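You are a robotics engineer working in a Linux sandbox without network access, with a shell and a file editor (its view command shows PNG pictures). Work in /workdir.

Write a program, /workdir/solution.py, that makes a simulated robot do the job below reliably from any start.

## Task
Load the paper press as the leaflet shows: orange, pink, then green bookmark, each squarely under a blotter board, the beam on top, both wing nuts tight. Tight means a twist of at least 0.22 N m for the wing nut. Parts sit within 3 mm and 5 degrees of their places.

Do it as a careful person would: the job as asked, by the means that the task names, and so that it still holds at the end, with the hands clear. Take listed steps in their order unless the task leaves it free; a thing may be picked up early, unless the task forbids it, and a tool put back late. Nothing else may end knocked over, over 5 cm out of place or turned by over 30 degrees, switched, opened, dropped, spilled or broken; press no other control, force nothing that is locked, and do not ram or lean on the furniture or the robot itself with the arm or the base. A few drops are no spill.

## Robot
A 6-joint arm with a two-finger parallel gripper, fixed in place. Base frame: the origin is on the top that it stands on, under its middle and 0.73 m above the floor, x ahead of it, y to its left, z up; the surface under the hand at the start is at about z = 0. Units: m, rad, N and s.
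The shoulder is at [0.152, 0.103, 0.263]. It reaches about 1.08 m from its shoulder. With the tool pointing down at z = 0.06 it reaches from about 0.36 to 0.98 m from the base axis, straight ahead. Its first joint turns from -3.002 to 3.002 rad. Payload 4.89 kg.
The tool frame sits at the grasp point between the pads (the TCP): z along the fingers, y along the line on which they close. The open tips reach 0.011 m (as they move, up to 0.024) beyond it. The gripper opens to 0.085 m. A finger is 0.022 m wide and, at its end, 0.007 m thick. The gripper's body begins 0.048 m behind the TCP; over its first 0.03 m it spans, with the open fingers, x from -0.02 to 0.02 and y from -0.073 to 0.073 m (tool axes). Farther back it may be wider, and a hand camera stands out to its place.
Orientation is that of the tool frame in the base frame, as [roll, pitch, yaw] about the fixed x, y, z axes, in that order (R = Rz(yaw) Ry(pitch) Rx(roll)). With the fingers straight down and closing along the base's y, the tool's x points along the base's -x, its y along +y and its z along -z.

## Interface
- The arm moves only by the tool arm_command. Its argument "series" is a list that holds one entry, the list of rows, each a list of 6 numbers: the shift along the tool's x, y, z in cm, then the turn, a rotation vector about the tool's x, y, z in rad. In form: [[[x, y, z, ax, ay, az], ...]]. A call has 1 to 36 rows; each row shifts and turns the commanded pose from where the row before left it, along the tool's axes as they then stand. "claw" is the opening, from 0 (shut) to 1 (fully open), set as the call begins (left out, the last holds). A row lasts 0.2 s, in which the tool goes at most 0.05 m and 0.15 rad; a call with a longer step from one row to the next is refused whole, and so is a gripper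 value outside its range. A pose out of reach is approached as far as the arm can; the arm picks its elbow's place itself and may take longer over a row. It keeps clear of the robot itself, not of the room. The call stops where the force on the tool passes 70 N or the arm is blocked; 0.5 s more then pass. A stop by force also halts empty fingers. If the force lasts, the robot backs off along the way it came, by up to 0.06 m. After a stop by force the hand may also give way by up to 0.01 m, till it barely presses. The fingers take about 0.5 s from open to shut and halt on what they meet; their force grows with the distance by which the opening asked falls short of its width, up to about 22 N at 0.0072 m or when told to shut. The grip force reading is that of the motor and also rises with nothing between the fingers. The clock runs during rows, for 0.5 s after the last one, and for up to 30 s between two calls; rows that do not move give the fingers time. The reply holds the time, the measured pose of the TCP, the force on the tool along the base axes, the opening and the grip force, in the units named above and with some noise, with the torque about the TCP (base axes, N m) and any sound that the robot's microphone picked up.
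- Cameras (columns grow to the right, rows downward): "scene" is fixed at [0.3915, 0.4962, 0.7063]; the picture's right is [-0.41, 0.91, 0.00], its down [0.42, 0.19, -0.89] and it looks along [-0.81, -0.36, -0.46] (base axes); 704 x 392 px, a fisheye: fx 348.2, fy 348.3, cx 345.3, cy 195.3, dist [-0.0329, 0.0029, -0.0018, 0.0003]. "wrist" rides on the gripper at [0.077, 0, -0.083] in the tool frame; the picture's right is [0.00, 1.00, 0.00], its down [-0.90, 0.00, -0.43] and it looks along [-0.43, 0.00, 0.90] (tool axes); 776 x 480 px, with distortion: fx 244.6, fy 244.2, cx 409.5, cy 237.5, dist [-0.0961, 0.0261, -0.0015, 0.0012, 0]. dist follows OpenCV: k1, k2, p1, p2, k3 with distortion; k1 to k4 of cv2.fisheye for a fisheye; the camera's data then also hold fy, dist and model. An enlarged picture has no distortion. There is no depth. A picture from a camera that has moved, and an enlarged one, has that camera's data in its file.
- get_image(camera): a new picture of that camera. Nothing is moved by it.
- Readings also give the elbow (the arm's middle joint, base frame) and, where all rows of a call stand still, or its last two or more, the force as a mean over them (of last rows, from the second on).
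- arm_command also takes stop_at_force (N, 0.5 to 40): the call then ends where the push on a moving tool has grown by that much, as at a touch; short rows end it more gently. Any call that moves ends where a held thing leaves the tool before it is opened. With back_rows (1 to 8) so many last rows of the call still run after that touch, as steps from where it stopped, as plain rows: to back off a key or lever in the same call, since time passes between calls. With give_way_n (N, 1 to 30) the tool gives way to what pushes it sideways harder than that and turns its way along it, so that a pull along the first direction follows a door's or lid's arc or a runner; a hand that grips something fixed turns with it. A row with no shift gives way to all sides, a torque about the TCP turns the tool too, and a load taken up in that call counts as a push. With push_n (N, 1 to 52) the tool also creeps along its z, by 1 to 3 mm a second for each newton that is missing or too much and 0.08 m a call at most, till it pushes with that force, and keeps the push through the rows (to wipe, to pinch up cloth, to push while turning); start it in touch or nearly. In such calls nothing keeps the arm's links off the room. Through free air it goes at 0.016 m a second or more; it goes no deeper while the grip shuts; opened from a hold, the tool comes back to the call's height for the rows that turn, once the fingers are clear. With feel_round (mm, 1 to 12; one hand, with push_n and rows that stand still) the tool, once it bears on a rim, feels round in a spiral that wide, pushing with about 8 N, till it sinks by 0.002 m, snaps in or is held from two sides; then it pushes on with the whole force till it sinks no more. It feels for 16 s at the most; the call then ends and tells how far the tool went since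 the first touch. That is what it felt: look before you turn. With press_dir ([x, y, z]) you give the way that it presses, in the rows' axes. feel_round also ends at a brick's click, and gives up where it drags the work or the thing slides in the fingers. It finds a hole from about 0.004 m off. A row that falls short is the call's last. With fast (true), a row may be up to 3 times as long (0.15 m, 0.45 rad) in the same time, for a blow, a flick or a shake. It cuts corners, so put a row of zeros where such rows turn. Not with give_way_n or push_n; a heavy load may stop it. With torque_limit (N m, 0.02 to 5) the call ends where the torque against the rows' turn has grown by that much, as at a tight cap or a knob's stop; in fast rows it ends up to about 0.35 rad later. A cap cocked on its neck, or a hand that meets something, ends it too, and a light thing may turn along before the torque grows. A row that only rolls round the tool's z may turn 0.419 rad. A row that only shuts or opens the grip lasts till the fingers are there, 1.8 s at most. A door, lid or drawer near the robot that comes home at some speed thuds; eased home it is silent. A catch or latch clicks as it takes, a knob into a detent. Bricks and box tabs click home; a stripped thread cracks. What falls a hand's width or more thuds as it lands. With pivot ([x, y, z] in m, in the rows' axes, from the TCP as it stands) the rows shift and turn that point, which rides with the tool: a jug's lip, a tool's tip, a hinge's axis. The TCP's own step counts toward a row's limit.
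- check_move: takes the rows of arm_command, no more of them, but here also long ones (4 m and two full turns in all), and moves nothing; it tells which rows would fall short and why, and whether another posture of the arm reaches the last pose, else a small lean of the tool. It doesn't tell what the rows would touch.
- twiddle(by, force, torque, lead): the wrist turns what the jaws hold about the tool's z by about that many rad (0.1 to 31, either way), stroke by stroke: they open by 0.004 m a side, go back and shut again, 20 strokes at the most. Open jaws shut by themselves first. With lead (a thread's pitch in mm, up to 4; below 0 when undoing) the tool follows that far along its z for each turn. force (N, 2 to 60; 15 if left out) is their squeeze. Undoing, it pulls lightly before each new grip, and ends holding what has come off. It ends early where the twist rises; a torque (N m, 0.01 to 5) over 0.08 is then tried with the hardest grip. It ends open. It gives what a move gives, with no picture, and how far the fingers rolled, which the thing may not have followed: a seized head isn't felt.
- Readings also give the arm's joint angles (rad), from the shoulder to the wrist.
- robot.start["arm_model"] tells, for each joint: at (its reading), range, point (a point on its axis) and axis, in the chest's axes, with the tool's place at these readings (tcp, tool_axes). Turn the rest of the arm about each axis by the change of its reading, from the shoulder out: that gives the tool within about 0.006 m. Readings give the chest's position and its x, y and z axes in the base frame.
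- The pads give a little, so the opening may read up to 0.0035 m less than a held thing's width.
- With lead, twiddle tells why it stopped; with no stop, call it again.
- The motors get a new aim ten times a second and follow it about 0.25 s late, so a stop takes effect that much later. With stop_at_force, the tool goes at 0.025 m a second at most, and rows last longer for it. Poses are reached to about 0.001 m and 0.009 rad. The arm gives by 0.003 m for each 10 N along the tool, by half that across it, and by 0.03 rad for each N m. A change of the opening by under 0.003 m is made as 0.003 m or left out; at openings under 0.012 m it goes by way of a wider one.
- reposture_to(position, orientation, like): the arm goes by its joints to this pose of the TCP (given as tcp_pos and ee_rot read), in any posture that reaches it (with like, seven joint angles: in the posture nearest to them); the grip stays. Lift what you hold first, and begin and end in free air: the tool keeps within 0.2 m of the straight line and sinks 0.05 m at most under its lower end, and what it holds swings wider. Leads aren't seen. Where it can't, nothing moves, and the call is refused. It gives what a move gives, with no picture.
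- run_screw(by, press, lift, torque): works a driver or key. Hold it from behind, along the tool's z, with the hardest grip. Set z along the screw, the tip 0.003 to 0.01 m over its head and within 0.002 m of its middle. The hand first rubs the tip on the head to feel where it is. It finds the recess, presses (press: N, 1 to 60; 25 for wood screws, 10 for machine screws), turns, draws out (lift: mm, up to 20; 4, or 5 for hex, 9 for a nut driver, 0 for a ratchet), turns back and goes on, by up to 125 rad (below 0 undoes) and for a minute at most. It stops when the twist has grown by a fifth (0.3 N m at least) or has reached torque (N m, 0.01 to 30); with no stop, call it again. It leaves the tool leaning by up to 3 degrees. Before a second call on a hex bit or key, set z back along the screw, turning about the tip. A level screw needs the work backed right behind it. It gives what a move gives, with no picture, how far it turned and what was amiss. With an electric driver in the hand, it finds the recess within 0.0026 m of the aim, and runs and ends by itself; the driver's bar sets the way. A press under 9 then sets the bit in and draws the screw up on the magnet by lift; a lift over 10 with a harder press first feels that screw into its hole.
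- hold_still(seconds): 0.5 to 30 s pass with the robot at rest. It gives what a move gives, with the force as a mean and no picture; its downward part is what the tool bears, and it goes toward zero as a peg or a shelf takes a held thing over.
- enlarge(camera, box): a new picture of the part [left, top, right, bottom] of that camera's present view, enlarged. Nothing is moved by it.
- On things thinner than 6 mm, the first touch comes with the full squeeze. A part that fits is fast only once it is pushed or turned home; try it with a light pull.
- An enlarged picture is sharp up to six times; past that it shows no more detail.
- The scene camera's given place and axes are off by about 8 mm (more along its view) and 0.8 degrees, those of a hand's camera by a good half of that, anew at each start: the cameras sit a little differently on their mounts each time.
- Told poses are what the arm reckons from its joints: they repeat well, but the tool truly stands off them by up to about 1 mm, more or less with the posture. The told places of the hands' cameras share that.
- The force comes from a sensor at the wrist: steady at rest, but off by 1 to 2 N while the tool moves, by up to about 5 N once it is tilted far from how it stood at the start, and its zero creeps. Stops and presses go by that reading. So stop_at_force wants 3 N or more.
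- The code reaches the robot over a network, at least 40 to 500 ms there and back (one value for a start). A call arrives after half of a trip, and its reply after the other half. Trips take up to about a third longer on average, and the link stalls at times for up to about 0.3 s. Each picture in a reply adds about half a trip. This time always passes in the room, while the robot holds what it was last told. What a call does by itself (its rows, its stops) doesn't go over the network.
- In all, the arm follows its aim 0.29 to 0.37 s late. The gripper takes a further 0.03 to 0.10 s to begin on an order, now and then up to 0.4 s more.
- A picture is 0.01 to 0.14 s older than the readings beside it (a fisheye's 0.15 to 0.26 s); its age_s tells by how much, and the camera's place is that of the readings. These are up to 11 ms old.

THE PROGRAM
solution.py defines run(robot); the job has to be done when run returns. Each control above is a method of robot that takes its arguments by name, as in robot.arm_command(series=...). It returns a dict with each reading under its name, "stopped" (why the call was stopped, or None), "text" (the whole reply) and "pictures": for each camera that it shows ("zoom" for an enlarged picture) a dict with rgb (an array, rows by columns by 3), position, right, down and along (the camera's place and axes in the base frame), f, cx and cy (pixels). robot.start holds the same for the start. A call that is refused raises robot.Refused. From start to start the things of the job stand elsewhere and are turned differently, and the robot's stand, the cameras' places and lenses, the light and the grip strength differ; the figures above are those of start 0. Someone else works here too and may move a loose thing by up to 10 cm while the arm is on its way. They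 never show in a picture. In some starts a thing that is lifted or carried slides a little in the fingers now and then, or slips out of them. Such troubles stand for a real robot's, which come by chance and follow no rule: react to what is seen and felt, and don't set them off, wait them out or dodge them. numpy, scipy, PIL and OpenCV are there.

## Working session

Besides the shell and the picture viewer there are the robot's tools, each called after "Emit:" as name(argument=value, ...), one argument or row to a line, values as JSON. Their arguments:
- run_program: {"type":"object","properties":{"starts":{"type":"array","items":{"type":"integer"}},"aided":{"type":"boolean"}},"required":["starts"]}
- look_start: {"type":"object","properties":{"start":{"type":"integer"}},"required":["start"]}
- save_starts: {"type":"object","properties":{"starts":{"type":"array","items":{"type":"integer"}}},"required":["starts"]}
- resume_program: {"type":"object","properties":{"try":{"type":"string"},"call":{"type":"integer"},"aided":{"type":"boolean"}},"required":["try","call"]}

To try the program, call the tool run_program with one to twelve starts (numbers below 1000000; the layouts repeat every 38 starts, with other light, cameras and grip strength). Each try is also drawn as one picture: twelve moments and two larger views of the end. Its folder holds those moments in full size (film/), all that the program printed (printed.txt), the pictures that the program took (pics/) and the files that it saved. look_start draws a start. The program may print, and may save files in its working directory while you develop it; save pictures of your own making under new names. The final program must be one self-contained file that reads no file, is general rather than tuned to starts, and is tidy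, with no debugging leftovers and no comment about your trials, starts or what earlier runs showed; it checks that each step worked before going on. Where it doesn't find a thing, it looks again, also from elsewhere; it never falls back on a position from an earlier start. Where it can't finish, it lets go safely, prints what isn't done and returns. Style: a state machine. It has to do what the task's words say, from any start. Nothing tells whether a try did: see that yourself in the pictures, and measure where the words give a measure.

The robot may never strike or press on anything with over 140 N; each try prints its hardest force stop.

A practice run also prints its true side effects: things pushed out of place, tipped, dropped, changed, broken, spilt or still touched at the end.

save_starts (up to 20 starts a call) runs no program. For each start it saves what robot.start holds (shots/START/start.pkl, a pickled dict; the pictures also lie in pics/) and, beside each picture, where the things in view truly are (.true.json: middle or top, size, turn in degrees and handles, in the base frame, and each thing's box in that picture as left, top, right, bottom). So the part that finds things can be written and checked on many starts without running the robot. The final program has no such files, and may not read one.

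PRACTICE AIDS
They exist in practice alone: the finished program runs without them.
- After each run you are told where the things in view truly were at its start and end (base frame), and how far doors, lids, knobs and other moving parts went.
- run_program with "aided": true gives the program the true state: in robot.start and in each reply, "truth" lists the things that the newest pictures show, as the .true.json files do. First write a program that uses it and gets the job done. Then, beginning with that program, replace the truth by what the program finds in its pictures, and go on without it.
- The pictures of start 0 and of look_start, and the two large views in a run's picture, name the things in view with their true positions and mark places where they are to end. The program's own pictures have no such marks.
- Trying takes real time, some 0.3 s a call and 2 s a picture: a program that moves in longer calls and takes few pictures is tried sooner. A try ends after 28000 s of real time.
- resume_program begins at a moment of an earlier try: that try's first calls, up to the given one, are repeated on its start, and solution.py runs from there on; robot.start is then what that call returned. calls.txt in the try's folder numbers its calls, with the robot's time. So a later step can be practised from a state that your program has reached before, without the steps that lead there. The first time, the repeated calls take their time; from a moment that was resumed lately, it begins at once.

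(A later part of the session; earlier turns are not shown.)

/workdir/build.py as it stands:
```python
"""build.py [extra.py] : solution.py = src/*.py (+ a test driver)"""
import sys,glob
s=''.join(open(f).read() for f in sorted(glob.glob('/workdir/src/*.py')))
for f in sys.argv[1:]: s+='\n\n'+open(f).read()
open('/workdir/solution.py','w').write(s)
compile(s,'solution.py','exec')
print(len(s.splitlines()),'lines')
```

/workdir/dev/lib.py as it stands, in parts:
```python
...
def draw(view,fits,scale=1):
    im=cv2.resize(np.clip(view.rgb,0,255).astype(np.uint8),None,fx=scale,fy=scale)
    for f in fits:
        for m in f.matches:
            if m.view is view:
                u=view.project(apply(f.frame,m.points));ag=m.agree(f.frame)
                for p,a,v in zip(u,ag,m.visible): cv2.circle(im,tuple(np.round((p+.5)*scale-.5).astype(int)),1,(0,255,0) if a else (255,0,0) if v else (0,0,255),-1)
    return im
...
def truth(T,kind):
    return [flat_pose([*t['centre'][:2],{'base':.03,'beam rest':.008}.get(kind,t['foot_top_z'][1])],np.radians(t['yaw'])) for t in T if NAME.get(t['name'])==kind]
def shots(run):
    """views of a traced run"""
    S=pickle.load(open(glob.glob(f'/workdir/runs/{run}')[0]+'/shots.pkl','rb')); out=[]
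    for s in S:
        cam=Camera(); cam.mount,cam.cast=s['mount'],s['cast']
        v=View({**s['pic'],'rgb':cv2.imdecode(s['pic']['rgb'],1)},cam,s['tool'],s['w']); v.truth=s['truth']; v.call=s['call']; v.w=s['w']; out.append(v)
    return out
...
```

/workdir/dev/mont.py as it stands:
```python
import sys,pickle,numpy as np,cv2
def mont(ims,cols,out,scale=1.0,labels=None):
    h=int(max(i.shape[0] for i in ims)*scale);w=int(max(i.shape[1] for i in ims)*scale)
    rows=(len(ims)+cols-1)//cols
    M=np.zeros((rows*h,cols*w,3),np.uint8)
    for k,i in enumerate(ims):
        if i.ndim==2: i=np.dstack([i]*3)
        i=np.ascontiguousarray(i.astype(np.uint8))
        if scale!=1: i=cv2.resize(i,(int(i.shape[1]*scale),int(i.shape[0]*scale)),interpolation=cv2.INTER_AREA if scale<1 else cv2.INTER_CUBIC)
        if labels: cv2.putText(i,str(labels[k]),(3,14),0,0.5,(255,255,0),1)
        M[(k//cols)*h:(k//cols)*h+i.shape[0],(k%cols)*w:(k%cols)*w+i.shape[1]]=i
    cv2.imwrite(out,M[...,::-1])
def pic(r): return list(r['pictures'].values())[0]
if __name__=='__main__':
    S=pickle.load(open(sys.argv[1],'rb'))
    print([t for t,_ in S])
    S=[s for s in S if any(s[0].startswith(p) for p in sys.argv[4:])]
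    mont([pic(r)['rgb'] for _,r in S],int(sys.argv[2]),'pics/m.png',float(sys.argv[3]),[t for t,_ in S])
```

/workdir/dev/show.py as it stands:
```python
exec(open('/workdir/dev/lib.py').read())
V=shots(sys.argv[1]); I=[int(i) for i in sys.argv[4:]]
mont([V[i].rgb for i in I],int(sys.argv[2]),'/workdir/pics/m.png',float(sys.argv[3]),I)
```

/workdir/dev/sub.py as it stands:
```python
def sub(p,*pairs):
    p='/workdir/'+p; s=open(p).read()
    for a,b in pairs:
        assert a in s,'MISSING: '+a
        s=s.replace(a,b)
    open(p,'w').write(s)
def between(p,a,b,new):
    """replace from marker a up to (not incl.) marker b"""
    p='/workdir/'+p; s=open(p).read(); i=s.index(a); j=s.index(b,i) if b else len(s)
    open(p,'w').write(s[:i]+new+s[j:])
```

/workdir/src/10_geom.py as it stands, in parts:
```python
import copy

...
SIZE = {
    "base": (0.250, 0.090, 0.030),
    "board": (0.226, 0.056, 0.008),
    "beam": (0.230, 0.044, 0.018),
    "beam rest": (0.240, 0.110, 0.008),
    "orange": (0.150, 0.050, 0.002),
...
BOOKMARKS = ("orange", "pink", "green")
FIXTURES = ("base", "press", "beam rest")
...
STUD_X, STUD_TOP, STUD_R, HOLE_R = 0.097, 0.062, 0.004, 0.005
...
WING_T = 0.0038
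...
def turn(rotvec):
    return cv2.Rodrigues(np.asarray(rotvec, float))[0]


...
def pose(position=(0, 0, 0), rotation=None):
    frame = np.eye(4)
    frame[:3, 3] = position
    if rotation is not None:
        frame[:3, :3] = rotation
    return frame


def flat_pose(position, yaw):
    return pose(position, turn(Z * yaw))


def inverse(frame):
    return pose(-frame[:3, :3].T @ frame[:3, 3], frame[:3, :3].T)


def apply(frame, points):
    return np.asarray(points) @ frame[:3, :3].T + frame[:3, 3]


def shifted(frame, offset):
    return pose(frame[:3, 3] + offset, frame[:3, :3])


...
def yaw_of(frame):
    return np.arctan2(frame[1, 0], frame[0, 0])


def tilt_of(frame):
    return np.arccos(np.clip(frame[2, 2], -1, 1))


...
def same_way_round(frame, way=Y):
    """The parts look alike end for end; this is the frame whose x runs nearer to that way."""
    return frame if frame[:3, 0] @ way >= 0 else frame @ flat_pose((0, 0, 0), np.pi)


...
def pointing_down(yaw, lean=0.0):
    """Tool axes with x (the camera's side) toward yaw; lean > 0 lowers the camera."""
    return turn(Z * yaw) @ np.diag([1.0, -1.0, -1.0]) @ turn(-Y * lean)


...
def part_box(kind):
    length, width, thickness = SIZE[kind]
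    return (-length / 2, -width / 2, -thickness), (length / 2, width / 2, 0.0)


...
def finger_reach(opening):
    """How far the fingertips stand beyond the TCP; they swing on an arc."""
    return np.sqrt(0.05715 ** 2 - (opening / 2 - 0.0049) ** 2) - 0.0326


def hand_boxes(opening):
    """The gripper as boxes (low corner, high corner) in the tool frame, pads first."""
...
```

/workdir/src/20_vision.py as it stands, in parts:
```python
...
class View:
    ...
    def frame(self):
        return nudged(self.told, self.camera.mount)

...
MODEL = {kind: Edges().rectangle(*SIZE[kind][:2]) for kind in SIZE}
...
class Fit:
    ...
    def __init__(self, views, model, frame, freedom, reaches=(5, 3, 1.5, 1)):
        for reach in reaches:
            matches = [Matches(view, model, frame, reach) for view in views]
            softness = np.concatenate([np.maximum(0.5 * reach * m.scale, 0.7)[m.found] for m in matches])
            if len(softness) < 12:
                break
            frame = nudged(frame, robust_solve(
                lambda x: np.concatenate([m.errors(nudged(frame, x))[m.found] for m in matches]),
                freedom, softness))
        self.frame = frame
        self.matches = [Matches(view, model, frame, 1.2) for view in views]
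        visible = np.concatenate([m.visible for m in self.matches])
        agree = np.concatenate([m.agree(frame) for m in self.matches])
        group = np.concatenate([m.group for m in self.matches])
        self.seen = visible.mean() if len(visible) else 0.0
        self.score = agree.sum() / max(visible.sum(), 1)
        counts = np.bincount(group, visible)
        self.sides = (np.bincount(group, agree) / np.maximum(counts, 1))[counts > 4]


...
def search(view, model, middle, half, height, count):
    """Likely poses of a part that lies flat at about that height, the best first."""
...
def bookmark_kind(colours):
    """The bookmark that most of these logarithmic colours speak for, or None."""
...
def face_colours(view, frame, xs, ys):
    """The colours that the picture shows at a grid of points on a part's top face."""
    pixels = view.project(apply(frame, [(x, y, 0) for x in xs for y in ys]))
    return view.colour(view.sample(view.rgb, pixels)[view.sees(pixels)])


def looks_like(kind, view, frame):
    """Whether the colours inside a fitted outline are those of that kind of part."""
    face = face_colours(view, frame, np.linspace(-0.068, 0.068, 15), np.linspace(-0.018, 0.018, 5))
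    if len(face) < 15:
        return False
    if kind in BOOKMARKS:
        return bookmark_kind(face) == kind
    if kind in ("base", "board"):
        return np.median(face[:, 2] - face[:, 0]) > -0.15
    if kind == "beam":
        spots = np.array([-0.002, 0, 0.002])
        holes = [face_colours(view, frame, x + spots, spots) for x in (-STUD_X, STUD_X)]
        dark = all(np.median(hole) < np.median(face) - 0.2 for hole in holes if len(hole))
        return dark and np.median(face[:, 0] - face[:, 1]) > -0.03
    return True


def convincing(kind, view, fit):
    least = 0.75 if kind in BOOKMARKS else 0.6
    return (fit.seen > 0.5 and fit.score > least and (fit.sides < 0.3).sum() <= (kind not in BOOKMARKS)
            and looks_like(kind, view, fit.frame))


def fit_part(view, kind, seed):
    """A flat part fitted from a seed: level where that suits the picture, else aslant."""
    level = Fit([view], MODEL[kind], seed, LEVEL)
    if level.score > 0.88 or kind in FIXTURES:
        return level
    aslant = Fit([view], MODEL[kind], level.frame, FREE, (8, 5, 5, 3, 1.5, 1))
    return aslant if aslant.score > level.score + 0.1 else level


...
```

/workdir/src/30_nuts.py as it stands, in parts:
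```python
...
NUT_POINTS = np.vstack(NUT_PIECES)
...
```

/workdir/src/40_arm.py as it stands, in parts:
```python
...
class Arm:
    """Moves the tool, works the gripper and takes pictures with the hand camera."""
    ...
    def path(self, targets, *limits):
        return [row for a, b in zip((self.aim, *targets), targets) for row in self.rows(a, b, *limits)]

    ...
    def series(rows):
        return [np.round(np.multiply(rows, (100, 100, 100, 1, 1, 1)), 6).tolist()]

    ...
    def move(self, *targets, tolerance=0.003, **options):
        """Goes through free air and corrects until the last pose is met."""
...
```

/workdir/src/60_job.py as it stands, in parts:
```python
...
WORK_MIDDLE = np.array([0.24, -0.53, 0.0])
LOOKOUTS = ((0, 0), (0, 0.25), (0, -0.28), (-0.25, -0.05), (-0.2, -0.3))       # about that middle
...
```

```bash
cd /workdir && for r in 018_start14 018_start5; do echo == $r; grep -n -B12 -A26 "left the tool;" runs/$r/log.txt | cut -c1-230 | cut -d- -f2- ; done; grep -n "stopped in" runs/018_*/log.txt | cut -c1-150
```

```text
== 018_start14
      #91 picture 27
      #92 picture 28
  < find_parts [(292.2 -879.5 24.6|0.0 0.0 85.2)]  (2.8s)
      #93 t146.3 (281.7 -853.4 139.0|0.4 0.1 85.1) w72.5 g0.1 F[-0.1 -0.3  0.5] Tz0.010 q6 0.19 
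      #94 picture 29
  < inspect (292.5 -879.6 23.6|0.0 0.0 85.3)  (3.1s)
  < find_part take_part  (7.6s)
> take_part
      #96 t147.8 (285.1 -852.7 137.1|0.4 0.1 85.0) w66.5 g0.1 F[ 0.5 -0.1  0.3] Tz-0.010 q6 0.19 
      #97 t149.6 (291.9 -879.3 51.6|-0.1 -0.2 85.5) w66.5 g0.0 F[ 0.6 -0.5  1.3] Tz0.010 q6 0.19 
      #98 t151.4 (292.6 -879.4 35.8|-0.1 -0.2 85.5) w66.5 g0.2 F[0.5 0.2 0.6] Tz0.010 q6 0.19 
      #99 t152.9 (292.7 -879.5 36.1|-0.2 -0.2 85.2) w56.0 g25.8 F[ 0.4 -0.1  0.2] Tz-0.010 q6 0.19 mean force: [0.67, 0.19, 0.59]
879.5 55.7|-0.2 -0.2 85.2) w8.5 g3.6 F[ 0.8  0.2 -0.3] Tz-0.010 q6 0.19 stopped in row 4: the held thing left the tool; the commanded pose is now the measured one
  ! take_part SETBACK stopped in row 4: the held thing left the tool
      #101 t156.3 (292.8 -879.5 56.0|-0.2 -0.2 85.2) w70.5 g0.2 F[0.5 0.1 0. ] Tz0.000 q6 0.19 mean force: [0.57, 0.11, 0.04]
> find_part
      #102 t160.7 (329.6 -530.0 330.1|-35.8 0.1 -176.3) w85.3 g0.0 F[ 0.  -0.3 -0.2] Tz-0.010 q6 -1.15 
      #103 picture 30
  < find_parts []  (1.5s)
      #104 t164.5 (330.0 -279.6 329.6|-35.8 0.1 -176.4) w85.3 g0.1 F[ 0.3 -1.3 -0.1] Tz-0.060 q6 -0.91 
      #105 picture 31
  < find_parts []  (1.3s)
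      #106 t169.1 (309.0 -761.2 330.0|35.9 -0.4 176.4) w85.3 g0.0 F[0.8 0.  0.3] Tz0.010 q6 -1.29 
      #107 picture 32
  < find_parts []  (1.8s)
      #108 t173.5 (80.5 -580.5 330.0|35.8 -0.1 176.4) w85.3 g0.1 F[ 0.8 -1.1 -0.6] Tz-0.070 q6 -1.61 
      #109 picture 33
  < find_parts []  (1.2s)
      #110 t177.1 (128.5 -819.1 330.3|35.8 -0.5 176.4) w85.3 g0.0 F[-0.2 -0.5  0. ] Tz-0.030 q6 -1.53 
      #111 picture 34
  < find_parts []  (1.1s)
  ! find_part SETBACK the board was not found
      #112 t179.9 (128.4 -819.0 330.5|35.7 -0.3 176.3) w70.5 g0.0 F[-0.1 -0.1  0.1] Tz0.000 q6 -1.53 mean force: [-0.2, -0.33, -0.14]
> find_part
      #113 t182.4 (328.9 -530.1 329.1|36.0 0.1 176.3) w85.3 g0.0 F[-0.4 -0.7 -0.6] Tz-0.030 q6 -1.15 
      #114 picture 35
  < find_parts []  (1.6s)
      #115 t186.4 (329.1 -279.9 329.6|36.0 0.1 176.3) w85.3 g0.1 F[ 0.1 -0.6 -0.3] Tz-0.030 q6 -0.91 
      #116 picture 36
== 018_start5
  < find_parts [(209.1 -277.8 18.0|0.0 0.0 92.6)]  (1.1s)
> inspect green (209.1 -277.8 18.0|0.0 0.0 92.6)
      #108 t206.3 (210.7 -289.7 140.1|0.0 0.0 92.3) w65.9 g0.1 F[-0.1 -0.1  0.9] Tz0.000 q6 0.02 
      #109 picture 33
  < inspect (209.2 -276.8 17.8|0.0 0.0 92.6)  (0.1s)
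  < find_part take_part  (1.2s)
> take_part
      #111 t209.0 (209.4 -277.2 134.5|-0.1 0.1 92.3) w60.1 g0.1 F[-0.2  0.   0.7] Tz0.020 q6 0.01 
      #112 t211.2 (209.3 -275.7 46.8|0.0 0.0 92.3) w60.1 g0.0 F[-0.1 -0.2  0.7] Tz0.030 q6 0.01 
      #113 t213.3 (209.6 -277.3 34.1|-0.0 -0.0 92.8) w60.1 g0.2 F[-0.3 -0.4  0.9] Tz0.040 q6 0.01 
      #114 t215.3 (209.6 -277.3 34.1|-0.0 -0.0 92.8) w50.0 g9.5 F[-0.1 -0.2  1. ] Tz0.030 q6 0.01 mean force: [-0.11, -0.35, 0.9]
      #115 t217.3 (209.4 -277.2 54.2|-0.0 -0.0 92.8) w50.0 g9.9 F[-0.2 -0.3  0. ] Tz-0.010 q6 0.01 
276.6 144.0|-0.0 -0.0 92.8) w46.1 g0.1 F[ 0.  -0.3  0.2] Tz0.000 q6 0.01 stopped in row 5: the held thing left the tool; the commanded pose is now the measured one
  ! take_part SETBACK stopped in row 5: the held thing left the tool
      #117 t221.3 (209.3 -276.6 143.9|-0.0 -0.0 92.8) w69.8 g0.1 F[-0.1 -0.3  0.2] Tz0.000 q6 0.01 mean force: [0.02, -0.24, 0.26]
> find_part
      #118 t225.5 (330.3 -529.7 330.5|-36.0 0.4 -176.2) w85.3 g0.1 F[ 0.   0.  -1.1] Tz0.040 q6 -1.15 
      #119 picture 34
  < find_parts [(216.7 -278.9 17.9|0.0 0.0 95.6)]  (1.1s)
> inspect green (216.7 -278.9 17.9|0.0 0.0 95.6)
      #120 t231.4 (217.9 -291.5 139.3|-0.1 -0.1 95.5) w65.9 g0.1 F[-0.3 -0.3  0.6] Tz0.030 q6 -0.02 
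      #121 picture 35
  < inspect (217.0 -277.9 18.0|0.0 0.0 95.7)  (0.1s)
  < find_part take_part  (1.2s)
> take_part
      #123 t234.2 (216.6 -277.6 133.9|-0.1 -0.1 95.5) w60.1 g0.2 F[-0.3 -0.6  0.4] Tz0.020 q6 -0.02 
      #124 t236.2 (216.9 -278.3 46.9|-0.1 -0.1 95.5) w60.1 g0.1 F[ 0.  -0.3  0.9] Tz0.020 q6 -0.02 
      #125 t238.4 (217.1 -277.7 35.1|-0.1 -0.1 95.5) w60.1 g0.2 F[-0.3 -0.3  1. ] Tz0.030 q6 -0.02 
      #126 t240.3 (217.1 -277.7 35.1|-0.1 -0.1 95.5) w50.0 g10.2 F[-0.2 -0.4  1.2] Tz0.020 q6 -0.02 mean force: [-0.19, -0.34, 1.07]
      #127 t242.2 (216.9 -277.6 54.4|-0.1 -0.1 95.5) w50.0 g10.4 F[-0.3 -0.4  0.3] Tz-0.010 q6 -0.02 
      #128 t244.4 (216.8 -276.9 144.4|-0.1 -0.1 95.5) w50.0 g10.4 F[-0.2 -0.5  0.4] Tz-0.020 q6 -0.02 
  < take_part lay_part  (0.0s)
> lay_part
> check_press
      #129 t247.4 (140.1 -542.3 140.0|0.2 0.3 90.2) w50.0 g10.5 F[-0.2  0.2  0.4] Tz0.000 q6 -0.10 
      #130 picture 36
  < follow_press True (244.6 -529.6 29.7|0.0 0.0 90.1) (0.0s)
  < check_press View  (0.1s)
      #131 picture 37
runs/018_start11/log.txt:61:      #39 t67.0 (256.1 -439.2 50.8|0.1 -0.1 90.6) w49.9 g8.7 F[0.  0.  0.1] Tz0.000 q6 0.13 stopped in row 5: the force on
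runs/018_start11/log.txt:106:      #63 t103.1 (255.9 -439.0 51.2|-0.2 -0.3 90.4) w56.1 g21.8 F[0.1 0.7 0.6] Tz0.000 q6 0.13 stopped in row 15: the for
runs/018_start11/log.txt:150:      #85 t134.3 (255.9 -438.8 60.6|-0.2 0.3 90.7) w49.9 g8.8 F[0.5 0.1 0.4] Tz-0.010 q6 0.13 stopped in row 5: the force
runs/018_start11/log.txt:197:      #110 t171.9 (255.7 -438.2 62.1|0.1 -0.2 90.5) w56.1 g21.8 F[-0.1  0.6  1.3] Tz0.030 q6 0.13 stopped in row 13: the 
runs/018_start14/log.txt:58:      #37 t58.5 (244.9 -598.4 50.9|-0.3 0.3 91.1) w50.0 g10.3 F[0.7 0.4 1.4] Tz0.010 q6 0.07 stopped in row 5: the force o
runs/018_start14/log.txt:108:      #64 t102.9 (246.0 -598.4 52.0|-0.1 0.2 91.0) w56.0 g25.8 F[ 0.4 -0.3  1. ] Tz0.020 q6 0.07 stopped in row 16: the f
runs/018_start14/log.txt:149:      #85 t130.7 (246.1 -598.0 60.7|-0.0 0.2 90.8) w50.0 g9.7 F[0.5 0.3 1.7] Tz0.030 q6 0.07 stopped in row 4: the force 
runs/018_start14/log.txt:178:      #100 t154.6 (292.8 -879.5 55.7|-0.2 -0.2 85.2) w8.5 g3.6 F[ 0.8  0.2 -0.3] Tz-0.010 q6 0.19 stopped in row 4: the h
runs/018_start14/log.txt:179:  ! take_part SETBACK stopped in row 4: the held thing left the tool
runs/018_start14/log.txt:295:      #172 t288.6 (244.8 -577.3 62.9|-0.3 0.0 90.6) w56.0 g25.4 F[0.8 0.3 0.8] Tz0.020 q6 0.07 stopped in row 13: the for
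runs/018_start14/log.txt:339:      #195 t318.2 (245.5 -598.4 70.6|-0.4 0.2 91.3) w50.0 g10.4 F[ 1.  -0.6  1.4] Tz0.020 q6 0.06 stopped in row 4: the f
runs/018_start5/log.txt:55:      #34 t70.3 (244.8 -529.4 50.9|0.1 0.1 90.2) w50.0 g10.3 F[ 0.2 -0.3  1.2] Tz0.000 q6 0.09 stopped in row 4: the force 
runs/018_start5/log.txt:100:      #58 t114.5 (245.2 -529.9 52.6|-0.2 0.4 90.2) w56.2 g30.3 F[ 0.2 -0.4  1.6] Tz0.020 q6 0.09 stopped in row 15: the fo
runs/018_start5/log.txt:140:      #78 t150.2 (244.9 -529.8 60.8|0.2 -0.0 90.2) w50.0 g10.5 F[-0.3  0.4  1.1] Tz0.010 q6 0.09 stopped in row 5: the for
runs/018_start5/log.txt:211:      #116 t219.4 (209.3 -276.6 144.0|-0.0 -0.0 92.8) w46.1 g0.1 F[ 0.  -0.3  0.2] Tz0.000 q6 0.01 stopped in row 5: the h
runs/018_start5/log.txt:212:  ! take_part SETBACK stopped in row 5: the held thing left the tool
runs/018_start5/log.txt:248:      #138 t260.8 (244.4 -529.8 70.6|-0.1 0.2 89.6) w50.0 g10.3 F[-0.3 -0.4  1.9] Tz0.010 q6 0.10 stopped in row 5: the fo
runs/018_start5/log.txt:294:      #163 t305.8 (245.3 -530.7 72.4|-0.2 -0.2 89.9) w56.2 g31.0 F[ 0.1 -0.2  1.4] Tz0.000 q6 0.10 stopped in row 11: the 
```

```bash
cd /workdir && grep -n "find_parts\|picture\|inspect" runs/018_start14/log.txt | sed -n 14,48p | cut -c1-160; python dev/show.py 018_start14 3 0.62 27 30 32 34 28 29
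```

```text
31:  < inspect (307.6 -335.8 18.3|0.0 0.0 85.9)  (0.1s)
44:      #29 picture 10
47:      #30 picture 11
55:      #36 picture 12
65:      #41 picture 13
70:  < find_parts []  (1.6s)
72:      #43 picture 14
73:  < find_parts []  (1.5s)
75:      #45 picture 15
76:  < find_parts [(210.7 -871.7 23.9|0.0 0.0 85.2)]  (1.9s)
77:> inspect board (210.7 -871.7 23.9|0.0 0.0 85.2)
79:      #47 picture 16
80:  < inspect (210.9 -872.7 23.7|0.0 0.0 85.3)  (0.1s)
93:      #56 picture 17
96:      #57 picture 18
102:      #61 picture 19
106:      #63 picture 20
115:      #68 picture 21
120:  < find_parts [(387.9 -342.3 21.4|0.0 0.0 85.8)]  (1.0s)
121:> inspect pink (387.9 -342.3 21.4|0.0 0.0 85.8)
123:      #70 picture 22
124:  < inspect (389.2 -341.9 18.3|0.0 0.0 86.0)  (0.1s)
137:      #79 picture 23
140:      #80 picture 24
146:      #84 picture 25
156:      #89 picture 26
161:  < find_parts []  (1.5s)
162:  < find_parts []  (1.4s)
163:  < find_parts [(210.7 -871.7 23.9|0.0 0.0 85.2)]  (1.6s)
164:> inspect board (210.7 -871.7 23.9|0.0 0.0 85.2)
166:      #91 picture 27
167:      #92 picture 28
168:  < find_parts [(292.2 -879.5 24.6|0.0 0.0 85.2)]  (2.8s)
170:      #94 picture 29
171:  < inspect (292.5 -879.6 23.6|0.0 0.0 85.3)  (3.1s)
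```

View /workdir/pics/m.png

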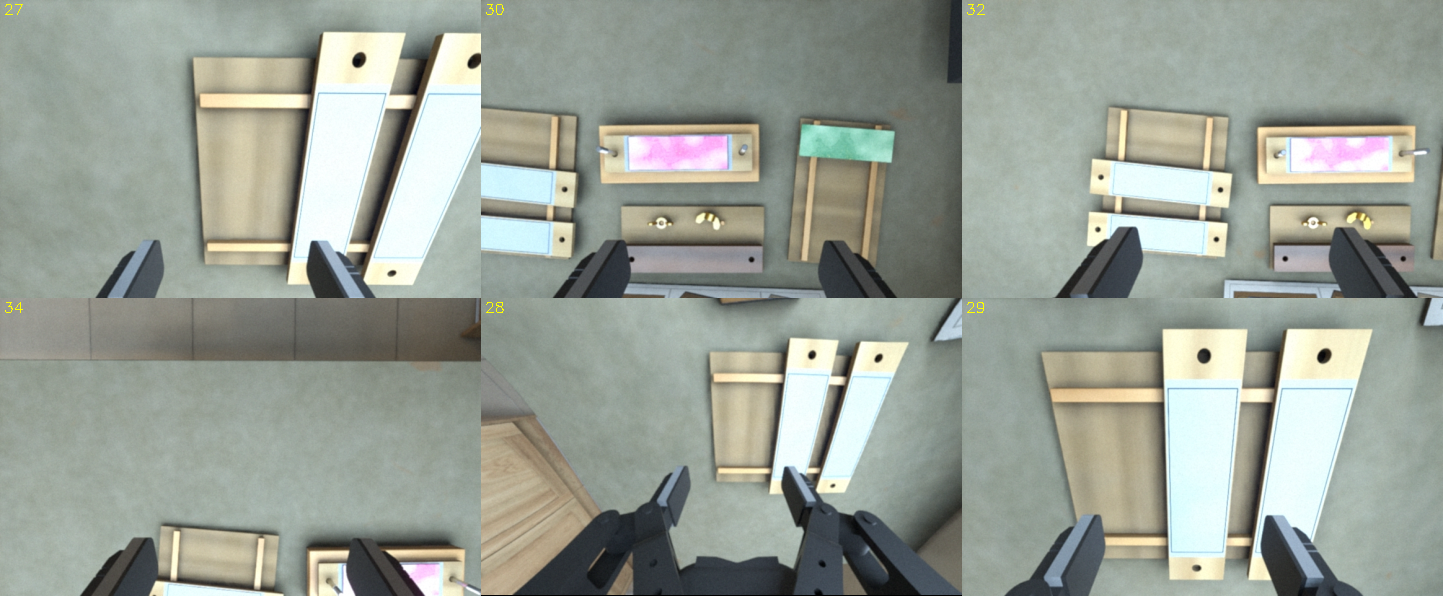

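```bash
cd /workdir && cat > /tmp/t.py <<'E'
exec(open('/workdir/dev/lib.py').read())
V=shots('018_start14')
ims=[]
for i in (32,30):
    v=V[i]; print(v.rgb.shape,v.focal)
    mid=WORK_MIDDLE+(*LOOKOUTS[2 if i==32 else 0],0)
    fits=[]
    for seed in search(v,MODEL['board'],mid,(0.24,0.3),0.02,12):
        ll=looks_like('board',v,seed)
        f=fit_part(v,'board',seed)
        print(np.round(seed[:3,3]*1e3),round(np.degrees(yaw_of(seed))),ll,np.round(f.frame[:3,3]*1e3),round(f.score,2),round(f.seen,2),f.sides,convincing('board',v,f))
        fits.append(f)
    ims.append(draw(v,fits[:2],3)[350:1350,300:1500])
cv2.imwrite('pics/m.png',np.hstack(ims)[:,:1400,::-1])
E
python /tmp/t.py
```

```text
(481, 776, 3) [406.3 406.3]
[ 290. -880.   20.] 85 True [ 291. -878.   23.] 0.65 1.0 [1.   1.   1.   1.   0.09 0.   1.   1.   0.67 0.42] False
[ 374. -886.   20.] 85 True [ 374. -885.   23.] 0.67 0.87 [0.93 1.   1.   1.   0.29 0.   1.   1.   0.67 0.42] False
[ 244. -596.   20.] 90 True [ 245. -598.   36.] 0.49 1.0 [1.   0.86 1.   0.4  0.   0.   1.   0.   0.67 0.08] False
[ 242. -584.   20.] 90 True [ 242. -581.   17.] 0.34 1.0 [0.64 0.91 0.   0.8  0.   0.   0.   0.   0.33 0.42] False
[ 244. -614.   20.] 90 True [ 243. -616.   22.] 0.32 1.0 [0.27 0.82 0.6  1.   0.   0.   0.1  0.   0.58 0.  ] False
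[ 294. -842.   20.] 85 True [ 295. -839.   27.] 0.38 1.0 [0.82 0.91 1.   0.2  0.05 0.   0.   0.5  0.08 0.08] False
[ 352. -544.   20.] 90 False [ 350. -545.   24.] 0.42 0.91 [0.35 0.45 0.3  0.6  0.   1.   0.1  0.1  0.5  0.25] False
[ 292. -870.   20.] 85 True [ 292. -869.   24.] 0.39 1.0 [0.95 1.   0.   0.5  0.05 0.   0.   0.   0.67 0.25] False
[ 286. -916.   20.] 85 True [ 286. -916.   26.] 0.34 1.0 [0.77 0.82 0.   1.   0.05 0.   0.3  0.   0.25 0.  ] False
[ 300. -540.   20.] 90 True [ 300. -537.   19.] 0.46 1.0 [0.59 0.86 0.1  0.4  0.86 0.27 0.   0.   0.33 0.33] False
[ 352. -586.   20.] 92 False [ 354. -587.   12.] 0.24 0.91 [0.25 0.36 1.   0.   0.   0.36 0.   0.   0.17 0.08] False
[ 376. -876.   20.] 85 True [ 375. -876.   23.] 0.4 0.86 [0.87 0.95 0.   0.5  0.2  0.   0.   0.5  0.33] False
(481, 776, 3) [409.3 409.3]
[ 242. -596.   20.] 90 True [ 241. -596.   23.] 0.42 1.0 [0.59 0.77 0.2  1.   0.   0.   0.   1.   0.42 0.58] False
[ 354. -534.   20.] 90 False [ 352. -535.   17.] 0.47 1.0 [0.32 0.73 0.1  0.5  0.   1.   0.1  0.9  0.67 0.17] False
[ 354. -574.   20.] 90 False [ 356. -575.   19.] 0.36 0.99 [0.73 1.   0.   1.   0.   0.   0.1  0.   0.17 0.25] False
[ 242. -576.   20.] 90 True [ 241. -576.   14.] 0.28 1.0 [0.59 0.18 1.   0.6  0.   0.   0.   0.1  0.17 0.58] False
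[ 242. -614.   20.] 90 True [ 240. -616.   12.] 0.34 1.0 [0.68 0.73 1.   0.3  0.   0.   0.   0.   0.42 0.25] False
[ 224. -330.   20.] 85 True [ 223. -332.   21.] 0.43 1.0 [0.73 0.32 0.5  0.1  0.   1.   0.8  0.   0.33 0.17] False
[ 410. -538.   20.] 90 True [ 415. -536.   15.] 0.51 1.0 [0.86 0.77 0.1  0.6  0.   1.   0.   0.8  0.17 0.25] False
[ 354. -586.   20.] 90 False [ 356. -588.   17.] 0.33 0.97 [0.75 1.   0.62 0.   0.   0.   0.   0.   0.25 0.33] False
[ 412. -576.   20.] 90 True [ 412. -578.   22.] 0.55 0.92 [1.   0.95 0.9  0.   1.   0.   0.   0.25 0.17] False
[ 242. -626.   20.] 90 True [ 240. -627.   13.] 0.34 1.0 [0.68 0.68 0.1  1.   0.   0.   0.2  0.   0.5  0.17] False
[ 240. -586.   20.] 90 True [ 240. -584.   23.] 0.27 1.0 [0.5  0.32 0.2  1.   0.   0.   0.   0.   0.42 0.5 ] False
[ 354. -620.   20.] 90 False [ 352. -623.   11.] 0.43 0.97 [0.67 0.73 0.   0.1  0.   1.   0.4  0.2  0.25 0.25] False
```

View /workdir/pics/m.png

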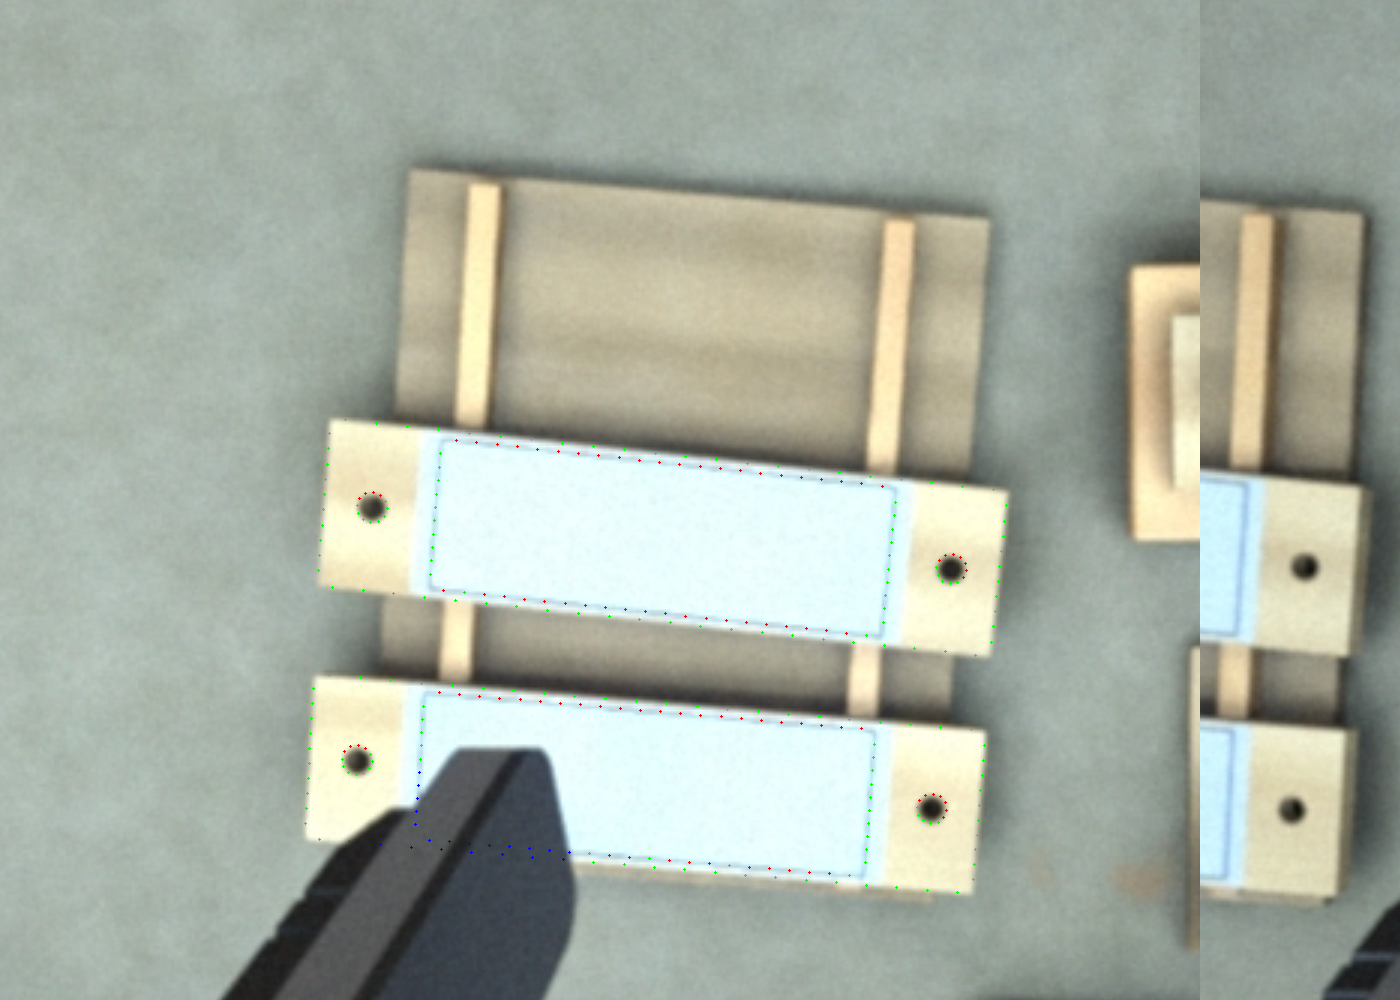

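```bash
cd /workdir && cat > /tmp/e.py <<'E'
import sys; sys.path.insert(0,'/workdir/dev')
from sub import *
sub('src/20_vision.py',
("""        self.sides = (np.bincount(group, agree) / np.maximum(counts, 1))[counts > 4]
""","""        shares = np.bincount(group, agree) / np.maximum(counts, 1)
        self.sides, self.rim = shares[counts > 4], shares[:4][counts[:4] > 4]
"""))
between('src/20_vision.py','    if kind in ("base", "board"):\n        return np.median','def fit_part','''    if kind in ("base", "board"):
        return np.median(face[:, 2] - face[:, 0]) > -0.15 and bookmark_kind(face) is None
    return kind != "beam" or np.median(face[:, 0] - face[:, 1]) > -0.03


def has_holes(view, frame):
    """Whether the picture is dark where a board or the beam has its holes."""
    spots = np.array([-0.0015, 0, 0.0015])
    ends = [(face_colours(view, frame, x + spots, spots), face_colours(view, frame, x + spots, (-0.012, 0.012)))
            for x in (-STUD_X, STUD_X)]
    return all(np.median(hole) < np.median(wood) - 0.2 for hole, wood in ends if len(hole) and len(wood))


def convincing(kind, view, fit):
    if fit.seen < 0.5 or len(fit.rim) < 3 or not looks_like(kind, view, fit.frame):
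        return False
    if kind in BOOKMARKS:
        return fit.score > 0.72 and fit.rim.min() > 0.3
    outlined = (fit.rim < 0.3).sum() <= 1 and (fit.score > 0.6 or fit.rim.mean() > 0.8)
    return outlined and (kind in FIXTURES or has_holes(view, fit.frame) or (kind == "board" and fit.score > 0.78))


''')
E
python /tmp/e.py; cat > dev/x_free.py <<'E'
def run(robot):
    a=Arm(robot); np.set_printoptions(precision=3,suppress=True,linewidth=200)
    a.move(pose((.25,-.35,.2),pointing_down(np.pi/2)))
    P=flat_pose((.212,-.166,.018),np.radians(85))
    h=finger_reach(.05)-.0045
    def chk(T):
        t=robot.check_move(series=a.series(a.path([T],0.2,0.4)))['text']
        return '.' if 'fall short' not in t else 'B' if 'body' in t else 'x'
    for head in (0,np.pi):
      for roll in (0,.15):
        print('head',head,'roll',roll)
        for lean in (-.3,-.14,0,.14,.3):
            print(' lean',lean,[''.join(chk(shifted(P@pose((al,0,h),turn(X*roll)@pointing_down(head,lean)),Z*dz)) for dz in (0,.04,.1)) for al in (0,-.025,-.066)])
    print(robot.check_move(series=a.series(a.path([P@pose((-.066,0,h),pointing_down(0))],0.2,0.4)))['text'])
E
python build.py dev/x_free.py
```

```text
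1129 lines
```

Emit:
run_program(
  starts=[11],
  aided=true,
)

```text
start 11: the program ran to its end; ended at 44 s after 182 calls; force stops 0; side effects: none; picture: runs/019_start11/film.png
truly, at the start (base frame, m): press base middle [0.256, -0.44, 0.046], turned -89.0 degrees; orange bookmark middle [0.294, -0.173, 0.017], turned -95.0 degrees; blotter board middle [0.219, -0.728, 0.02], turned -86.0 degrees; pink bookmark middle [0.376, -0.181, 0.017], turned -95.0 degrees; blotter board middle [0.301, -0.722, 0.02], turned -86.0 degrees; green bookmark middle [0.212, -0.166, 0.017], turned -95.0 degrees; blotter board middle [0.383, -0.716, 0.02], turned -86.0 degrees; press beam middle [0.419, -0.428, 0.017], turned -87.0 degrees; wing nut middle [0.135, -0.447, 0.009], turned 53.0 degrees; wing nut middle [0.07, -0.492, 0.009], turned -33.0 degrees; beam rest middle [0.389, -0.429, 0.008], turned -87.0 degrees; bookmark rest middle [0.294, -0.173, 0.008], turned -95.0 degrees
truly, at the end (base frame, m): press base middle [0.256, -0.44, 0.046], turned -89.0 degrees; orange bookmark middle [0.294, -0.173, 0.017], turned -95.0 degrees; blotter board middle [0.219, -0.728, 0.02], turned -86.0 degrees; pink bookmark middle [0.376, -0.181, 0.017], turned -95.0 degrees; blotter board middle [0.301, -0.722, 0.02], turned -86.0 degrees; green bookmark middle [0.212, -0.166, 0.017], turned -95.0 degrees; blotter board middle [0.383, -0.716, 0.02], turned -86.0 degrees; press beam middle [0.419, -0.428, 0.017], turned -87.0 degrees; wing nut middle [0.135, -0.447, 0.009], turned 53.0 degrees; wing nut middle [0.07, -0.492, 0.009], turned -33.0 degrees; beam rest middle [0.389, -0.429, 0.008], turned -87.0 degrees; bookmark rest middle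 [0.294, -0.173, 0.008], turned -95.0 degrees; press leaflet middle [0.562, -0.434, 0.133], turned -90.0 degrees; blotter rest middle [0.301, -0.722, 0.008], turned -86.0 degrees
head 0 roll 0
 lean -0.3 ['BB.', 'BB.', '...']
 lean -0.14 ['BB.', 'BB.', '...']
 lean 0 ['BBB', 'BB.', 'B..']
 lean 0.14 ['BBB', 'BBB', 'BBB']
 lean 0.3 ['BBB', 'BBB', 'BBB']
head 0 roll 0.15
 lean -0.3 ['B..', 'B..', '...']
 lean -0.14 ['B..', 'B..', '...']
 lean 0 ['BB.', 'BB.', 'B..']
 lean 0.14 ['BBB', 'BBB', 'BB.']
 lean 0.3 ['BBB', 'BBB', 'BBB']
head 3.141592653589793 roll 0
 lean -0.3 ['BBB', 'BBB', 'BBB']
 lean -0.14 ['BBB', 'BBB', 'BBB']
 lean 0 ['BBB', 'BB.', 'B..']
 lean 0.14 ['BB.', 'BB.', 'B..']
 lean 0.3 ['BB.', 'BB.', 'B..']
head 3.141592653589793 roll 0.15
 lean -0.3 ['BBB', 'BBB', 'BBB']
 lean -0.14 ['BBB', 'BB.', 'B..']
 lean 0 ['BB.', 'BB.', 'B..']
 lean 0.14 ['B..', 'B..', 'B..']
 lean 0.3 ['B..', 'B..', '...']
would fall short: row 2 (row 2: the arm would meet the robot's body; short by 0.012 m and 0.0 rad; no clear posture reaches the last pose from here; it does with the tool turned by [0.192, 0.175, 0.0] rad about the base axes)
```

```bash
cd /workdir && cat > src/50_plan.py <<'E'


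# ---------------------------------------------------------------- room for the hand

CAMERA_BOX = ((0.03, -0.024, -0.125), (0.095, 0.024, -0.078))
WRIST_BOXES = [((-0.04, -0.04, -0.19), (0.04, 0.04, -0.15)), ((-0.055, -0.055, -0.29), (0.055, 0.055, -0.19))]
BACK_LIMIT = (pose((0.455, 0, 0), turn(Y * 0.35)), (0, -2, -0.1), (0.2, 2, 0.29))      # keeps off the leaflet's slope
TIP_FLATS = np.array([(-0.0205, 0, 0.0155), (0.0205, 0, 0.0155)])       # where a nut's wings are widest
NUT_SPAN = 0.041
STANDING_LEAN = -1.2        # the tool's lean as it stands a nut on the table
FALLS_UPRIGHT = 0.62        # a nut let go at up to this tilt drops onto its hub


def box_surface(low, high, spacing):
    axes = [np.linspace(a, b, int(np.ceil((b - a) / spacing)) + 1) for a, b in zip(low, high)]
    points = np.stack(np.meshgrid(*axes), -1).reshape(-1, 3)
    return points[(np.isclose(points, low) | np.isclose(points, high)).any(1)]


def hand_points(opening):
    boxes = hand_boxes(opening) + [CAMERA_BOX] + WRIST_BOXES
    return np.vstack([box_surface(low, high, 0.004 if high[2] > 0 else 0.007 if high[2] > -0.07 else 0.02)
                      for low, high in boxes])


def clearance(points, boxes):
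    """The least distance from the points to the boxes (frame, low corner, high corner)."""
    least = 1.0
    for frame, low, high in boxes:
        local = apply(inverse(frame), points)
        beyond = np.maximum(low - local, local - high)
        beyond = beyond[beyond.max(1) < least]
        if len(beyond):
            least = min(least, (np.linalg.norm(beyond.clip(0), axis=1) + np.minimum(beyond.max(1), 0)).min())
    return least


def room_for(hand, grip, obstacles):
    """The least room that the hand has as it comes in to a pose."""
    return min(clearance(apply(grip @ pose((0, 0, -back)), hand), obstacles) for back in (0, 0.02))


def box_under(frame, kind, margin=0.0):
    """A flat part with all that is under it."""
    low, high = part_box(kind)
    return frame, (low[0], low[1] - margin, -0.2), (high[0], high[1] + margin, 0)


def post_box(frame, x, y, radius, top):
    return frame, (x - radius, y - radius, -0.05), (x + radius, y + radius, top)


def nut_box(place):
    return pose(place), (-0.022, -0.022, -0.03), (0.022, 0.022, 0.013)


def is_upright(nut):
    return tilt_of(nut) < 0.3


class NutGrip:
    """A way to take a nut: from wing tip to wing tip, or across the wings merely to move it."""

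    def __init__(self, nut, tool, span, opening, by_tips):
        self.tool, self.span, self.opening, self.by_tips = tool, span, opening, by_tips
        self.held = inverse(tool) @ nut
        self.stands_it = by_tips and self.held[0, 2] > 0.3      # the wings point to the camera's side

    def merit(self, nut, lean, slide, bite):
        merit = 150 * min(bite, 0.008) + 100 * (self.opening - self.span)
        if is_upright(nut):
            return merit + 4 * self.by_tips - 10 * abs(lean) - 100 * abs(slide)
        falls_upright = tilt_of(pose(rotation=pointing_down(0, STANDING_LEAN)) @ self.held) < FALLS_UPRIGHT
        return merit + self.stands_it * (1.5 + falls_upright) - 2 * abs(lean) - 60 * abs(slide - 0.003 * self.stands_it)


def nut_grips(nut, obstacles):
    """The grips on a nut that touch nothing else, the best first."""
    points = apply(nut, NUT_POINTS)
    floor, grips = points[:, 2].min(), []
    for quarter, gap in itertools.product(range(4), (0.008, 0.005)):
        heading, by_tips = yaw_of(nut) + quarter * np.pi / 2, quarter % 2 == 1
        across = pointing_down(heading)[:, 1]
        span = np.ptp(points @ across)
        holds = apply(nut, TIP_FLATS if by_tips else [(0, 0, 0.008 if is_upright(nut) else 0.021)])
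        middle = holds.mean(0)
        middle += across * ((points @ across).min() + span / 2 - middle @ across)
        hand, reach = hand_points(span + gap), finger_reach(span)
        for lean, slide, depth in itertools.product((0, 0.2, -0.2, 0.35, -0.35), (0, -0.003, 0.003, -0.006, 0.006),
                                                    (0.008, 0.004, 0) if by_tips else (0.007, 0.003, 0)):
            axes = pointing_down(heading, lean)
            tool = pose(middle + axes @ (slide, 0, depth - reach), axes)
            lowest = apply(tool, [(x, 0, reach) for x in (-0.011, 0.011)])[:, 2].min()
            tool = shifted(tool, Z * max(floor + 0.0006 - lowest, 0))
            bite = reach + WING_T / 2 - apply(inverse(tool), holds)[:, 2].max()
            room = room_for(hand, tool, obstacles) if bite > 0.0015 else 0
            if room > 0.0003:
                grip = NutGrip(nut, tool, span, span + gap, by_tips)
                grips.append((grip.merit(nut, lean, slide, bite) + 500 * min(room, 0.004), grip))
    return [grip for _, grip in sorted(grips, key=lambda item: -item[0])]
E
sed -i 's/^import copy$/import copy\nimport itertools/' src/10_geom.py
cat > dev/t_plan.py <<'E'
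exec(open('/workdir/dev/lib.py').read())
import json
from multiprocessing import Pool
def job(s):
    out=[]
    T={}
    for c in ('scene','wrist'):
        for t in json.load(open(f'/workdir/shots/{s}/pics/000_{c}.true.json'))['things']: T[(t['name'],tuple(t.get('centre',[0])))]=t
    T=list(T.values()); B=truth(T,'base')[0]; beam=same_way_round(truth(T,'beam')[0]); rest=beam@pose((0,.03,-.018))
    N=[t for t in T if t['name']=='wing nut']
    for i,t in enumerate(N):
        if t['centre'][0]<.14: continue
        line='%d %s '%(s,t['centre'][:2]); bad=False
        for after in (0,1):
            ob=[box_under(B,'base'),BACK_LIMIT,nut_box(N[1-i]['centre'])]+[post_box(B,x,0,.004,.062) for x in (-.097,.097)]
            if t['centre'][2]<.013: ob.append(box_under(rest,'beam rest'))
            if t['tilt']: ob+=[post_box(rest,x,.028,.0035,.008) for x in (-.05,.05)]
            ob+=[box_under(shifted(f,-Z*SIZE[k][2]*after),k,.014) for k in ('board',*BOOKMARKS) for f in truth(T,k)]
            ob+=[box_under(B@pose((0,0,.03)),'board'),box_under(B@pose((0,0,.048)),'beam')] if after else [box_under(beam,'beam')]
            line+=' | after' if after else ' before'
            for sg in (1,-1):
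                R=turn(Z*np.radians(t['yaw']))@turn(X*sg*np.radians(t['tilt'])); nut=pose(np.array(t['centre'])-R@[0,0,.011],R)
                t0=time.time();G=nut_grips(nut,ob)
                if not G: line+=' none'; bad=True; continue
                g=G[0]; room=room_for(hand_points(g.opening),g.tool,ob)*1e3; tipz=apply(g.tool,(0,0,finger_reach(g.span)))[2]*1e3
                line+=' %s r%.1f z%.0f g%.0f l%.2f'%('W' if g.stands_it else 'h' if g.by_tips else 'A',room,tipz,(g.opening-g.span)*1e3,np.arccos(-g.tool[2,2]+0)); bad|=(not g.stands_it or room<2)
        if bad: out.append(line+' %.1fs'%(time.time()-t0))
    return out
with Pool(8) as p:
    for o in p.imap(job,range(38)):
        for l in o: print(l)
E
nproc; OMP_NUM_THREADS=1 python dev/t_plan.py
```

```text
2
Still running in the background as job /tmp/bash_jobs.1000/7ba099948295 (pid 3343).
```

```bash
sleep 120; cat /tmp/bash_jobs.1000/7ba099948295/stdout; cat /tmp/bash_jobs.1000/7ba099948295/rc
```

```text
2
2 [0.302, -0.628]  before W r7.9 z1 g8 l0.00 W r1.9 z1 g8 l0.00 | after W r7.9 z1 g8 l0.00 W r1.9 z1 g8 l0.00 22.7s
5 [0.159, -0.495]  before W r1.9 z1 g5 l0.00 W r3.8 z1 g5 l0.00 | after A r13.5 z2 g8 l0.00 W r2.9 z8 g8 l0.35 21.7s
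12 [0.337, -0.57]  before h r5.8 z8 g8 l0.00 h r5.8 z8 g8 l0.00 | after h r5.8 z8 g8 l0.00 h r5.8 z8 g8 l0.00 22.9s
14 [0.357, -0.63]  before h r16.9 z16 g8 l0.00 h r16.9 z16 g8 l0.00 | after h r16.9 z16 g8 l0.00 h r16.9 z16 g8 l0.00 23.3s
18 [0.319, -0.608]  before A r1.6 z9 g8 l0.00 W r2.3 z9 g8 l0.00 | after none W r2.3 z9 g8 l0.00 28.8s
19 [0.34, -0.396]  before h r4.8 z11 g8 l0.00 h r4.8 z11 g8 l0.00 | after h r4.8 z11 g8 l0.00 h r4.8 z11 g8 l0.00 25.9s
20 [0.324, -0.654]  before A r2.6 z2 g8 l0.00 W r1.9 z9 g8 l0.00 | after A r1.6 z6 g8 l0.35 W r1.9 z9 g8 l0.00 27.8s
21 [0.326, -0.473]  before W r0.5 z9 g5 l0.00 A r1.6 z9 g8 l0.00 | after A r1.6 z9 g8 l0.00 A r1.6 z9 g8 l0.00 27.6s
28 [0.313, -0.676]  before none none | after none none 17.2s
37 [0.357, -0.38]  before h r25.0 z16 g8 l0.00 h r25.0 z16 g8 l0.00 | after h r42.5 z16 g8 l0.00 h r42.5 z16 g8 l0.00 12.8s
0
```

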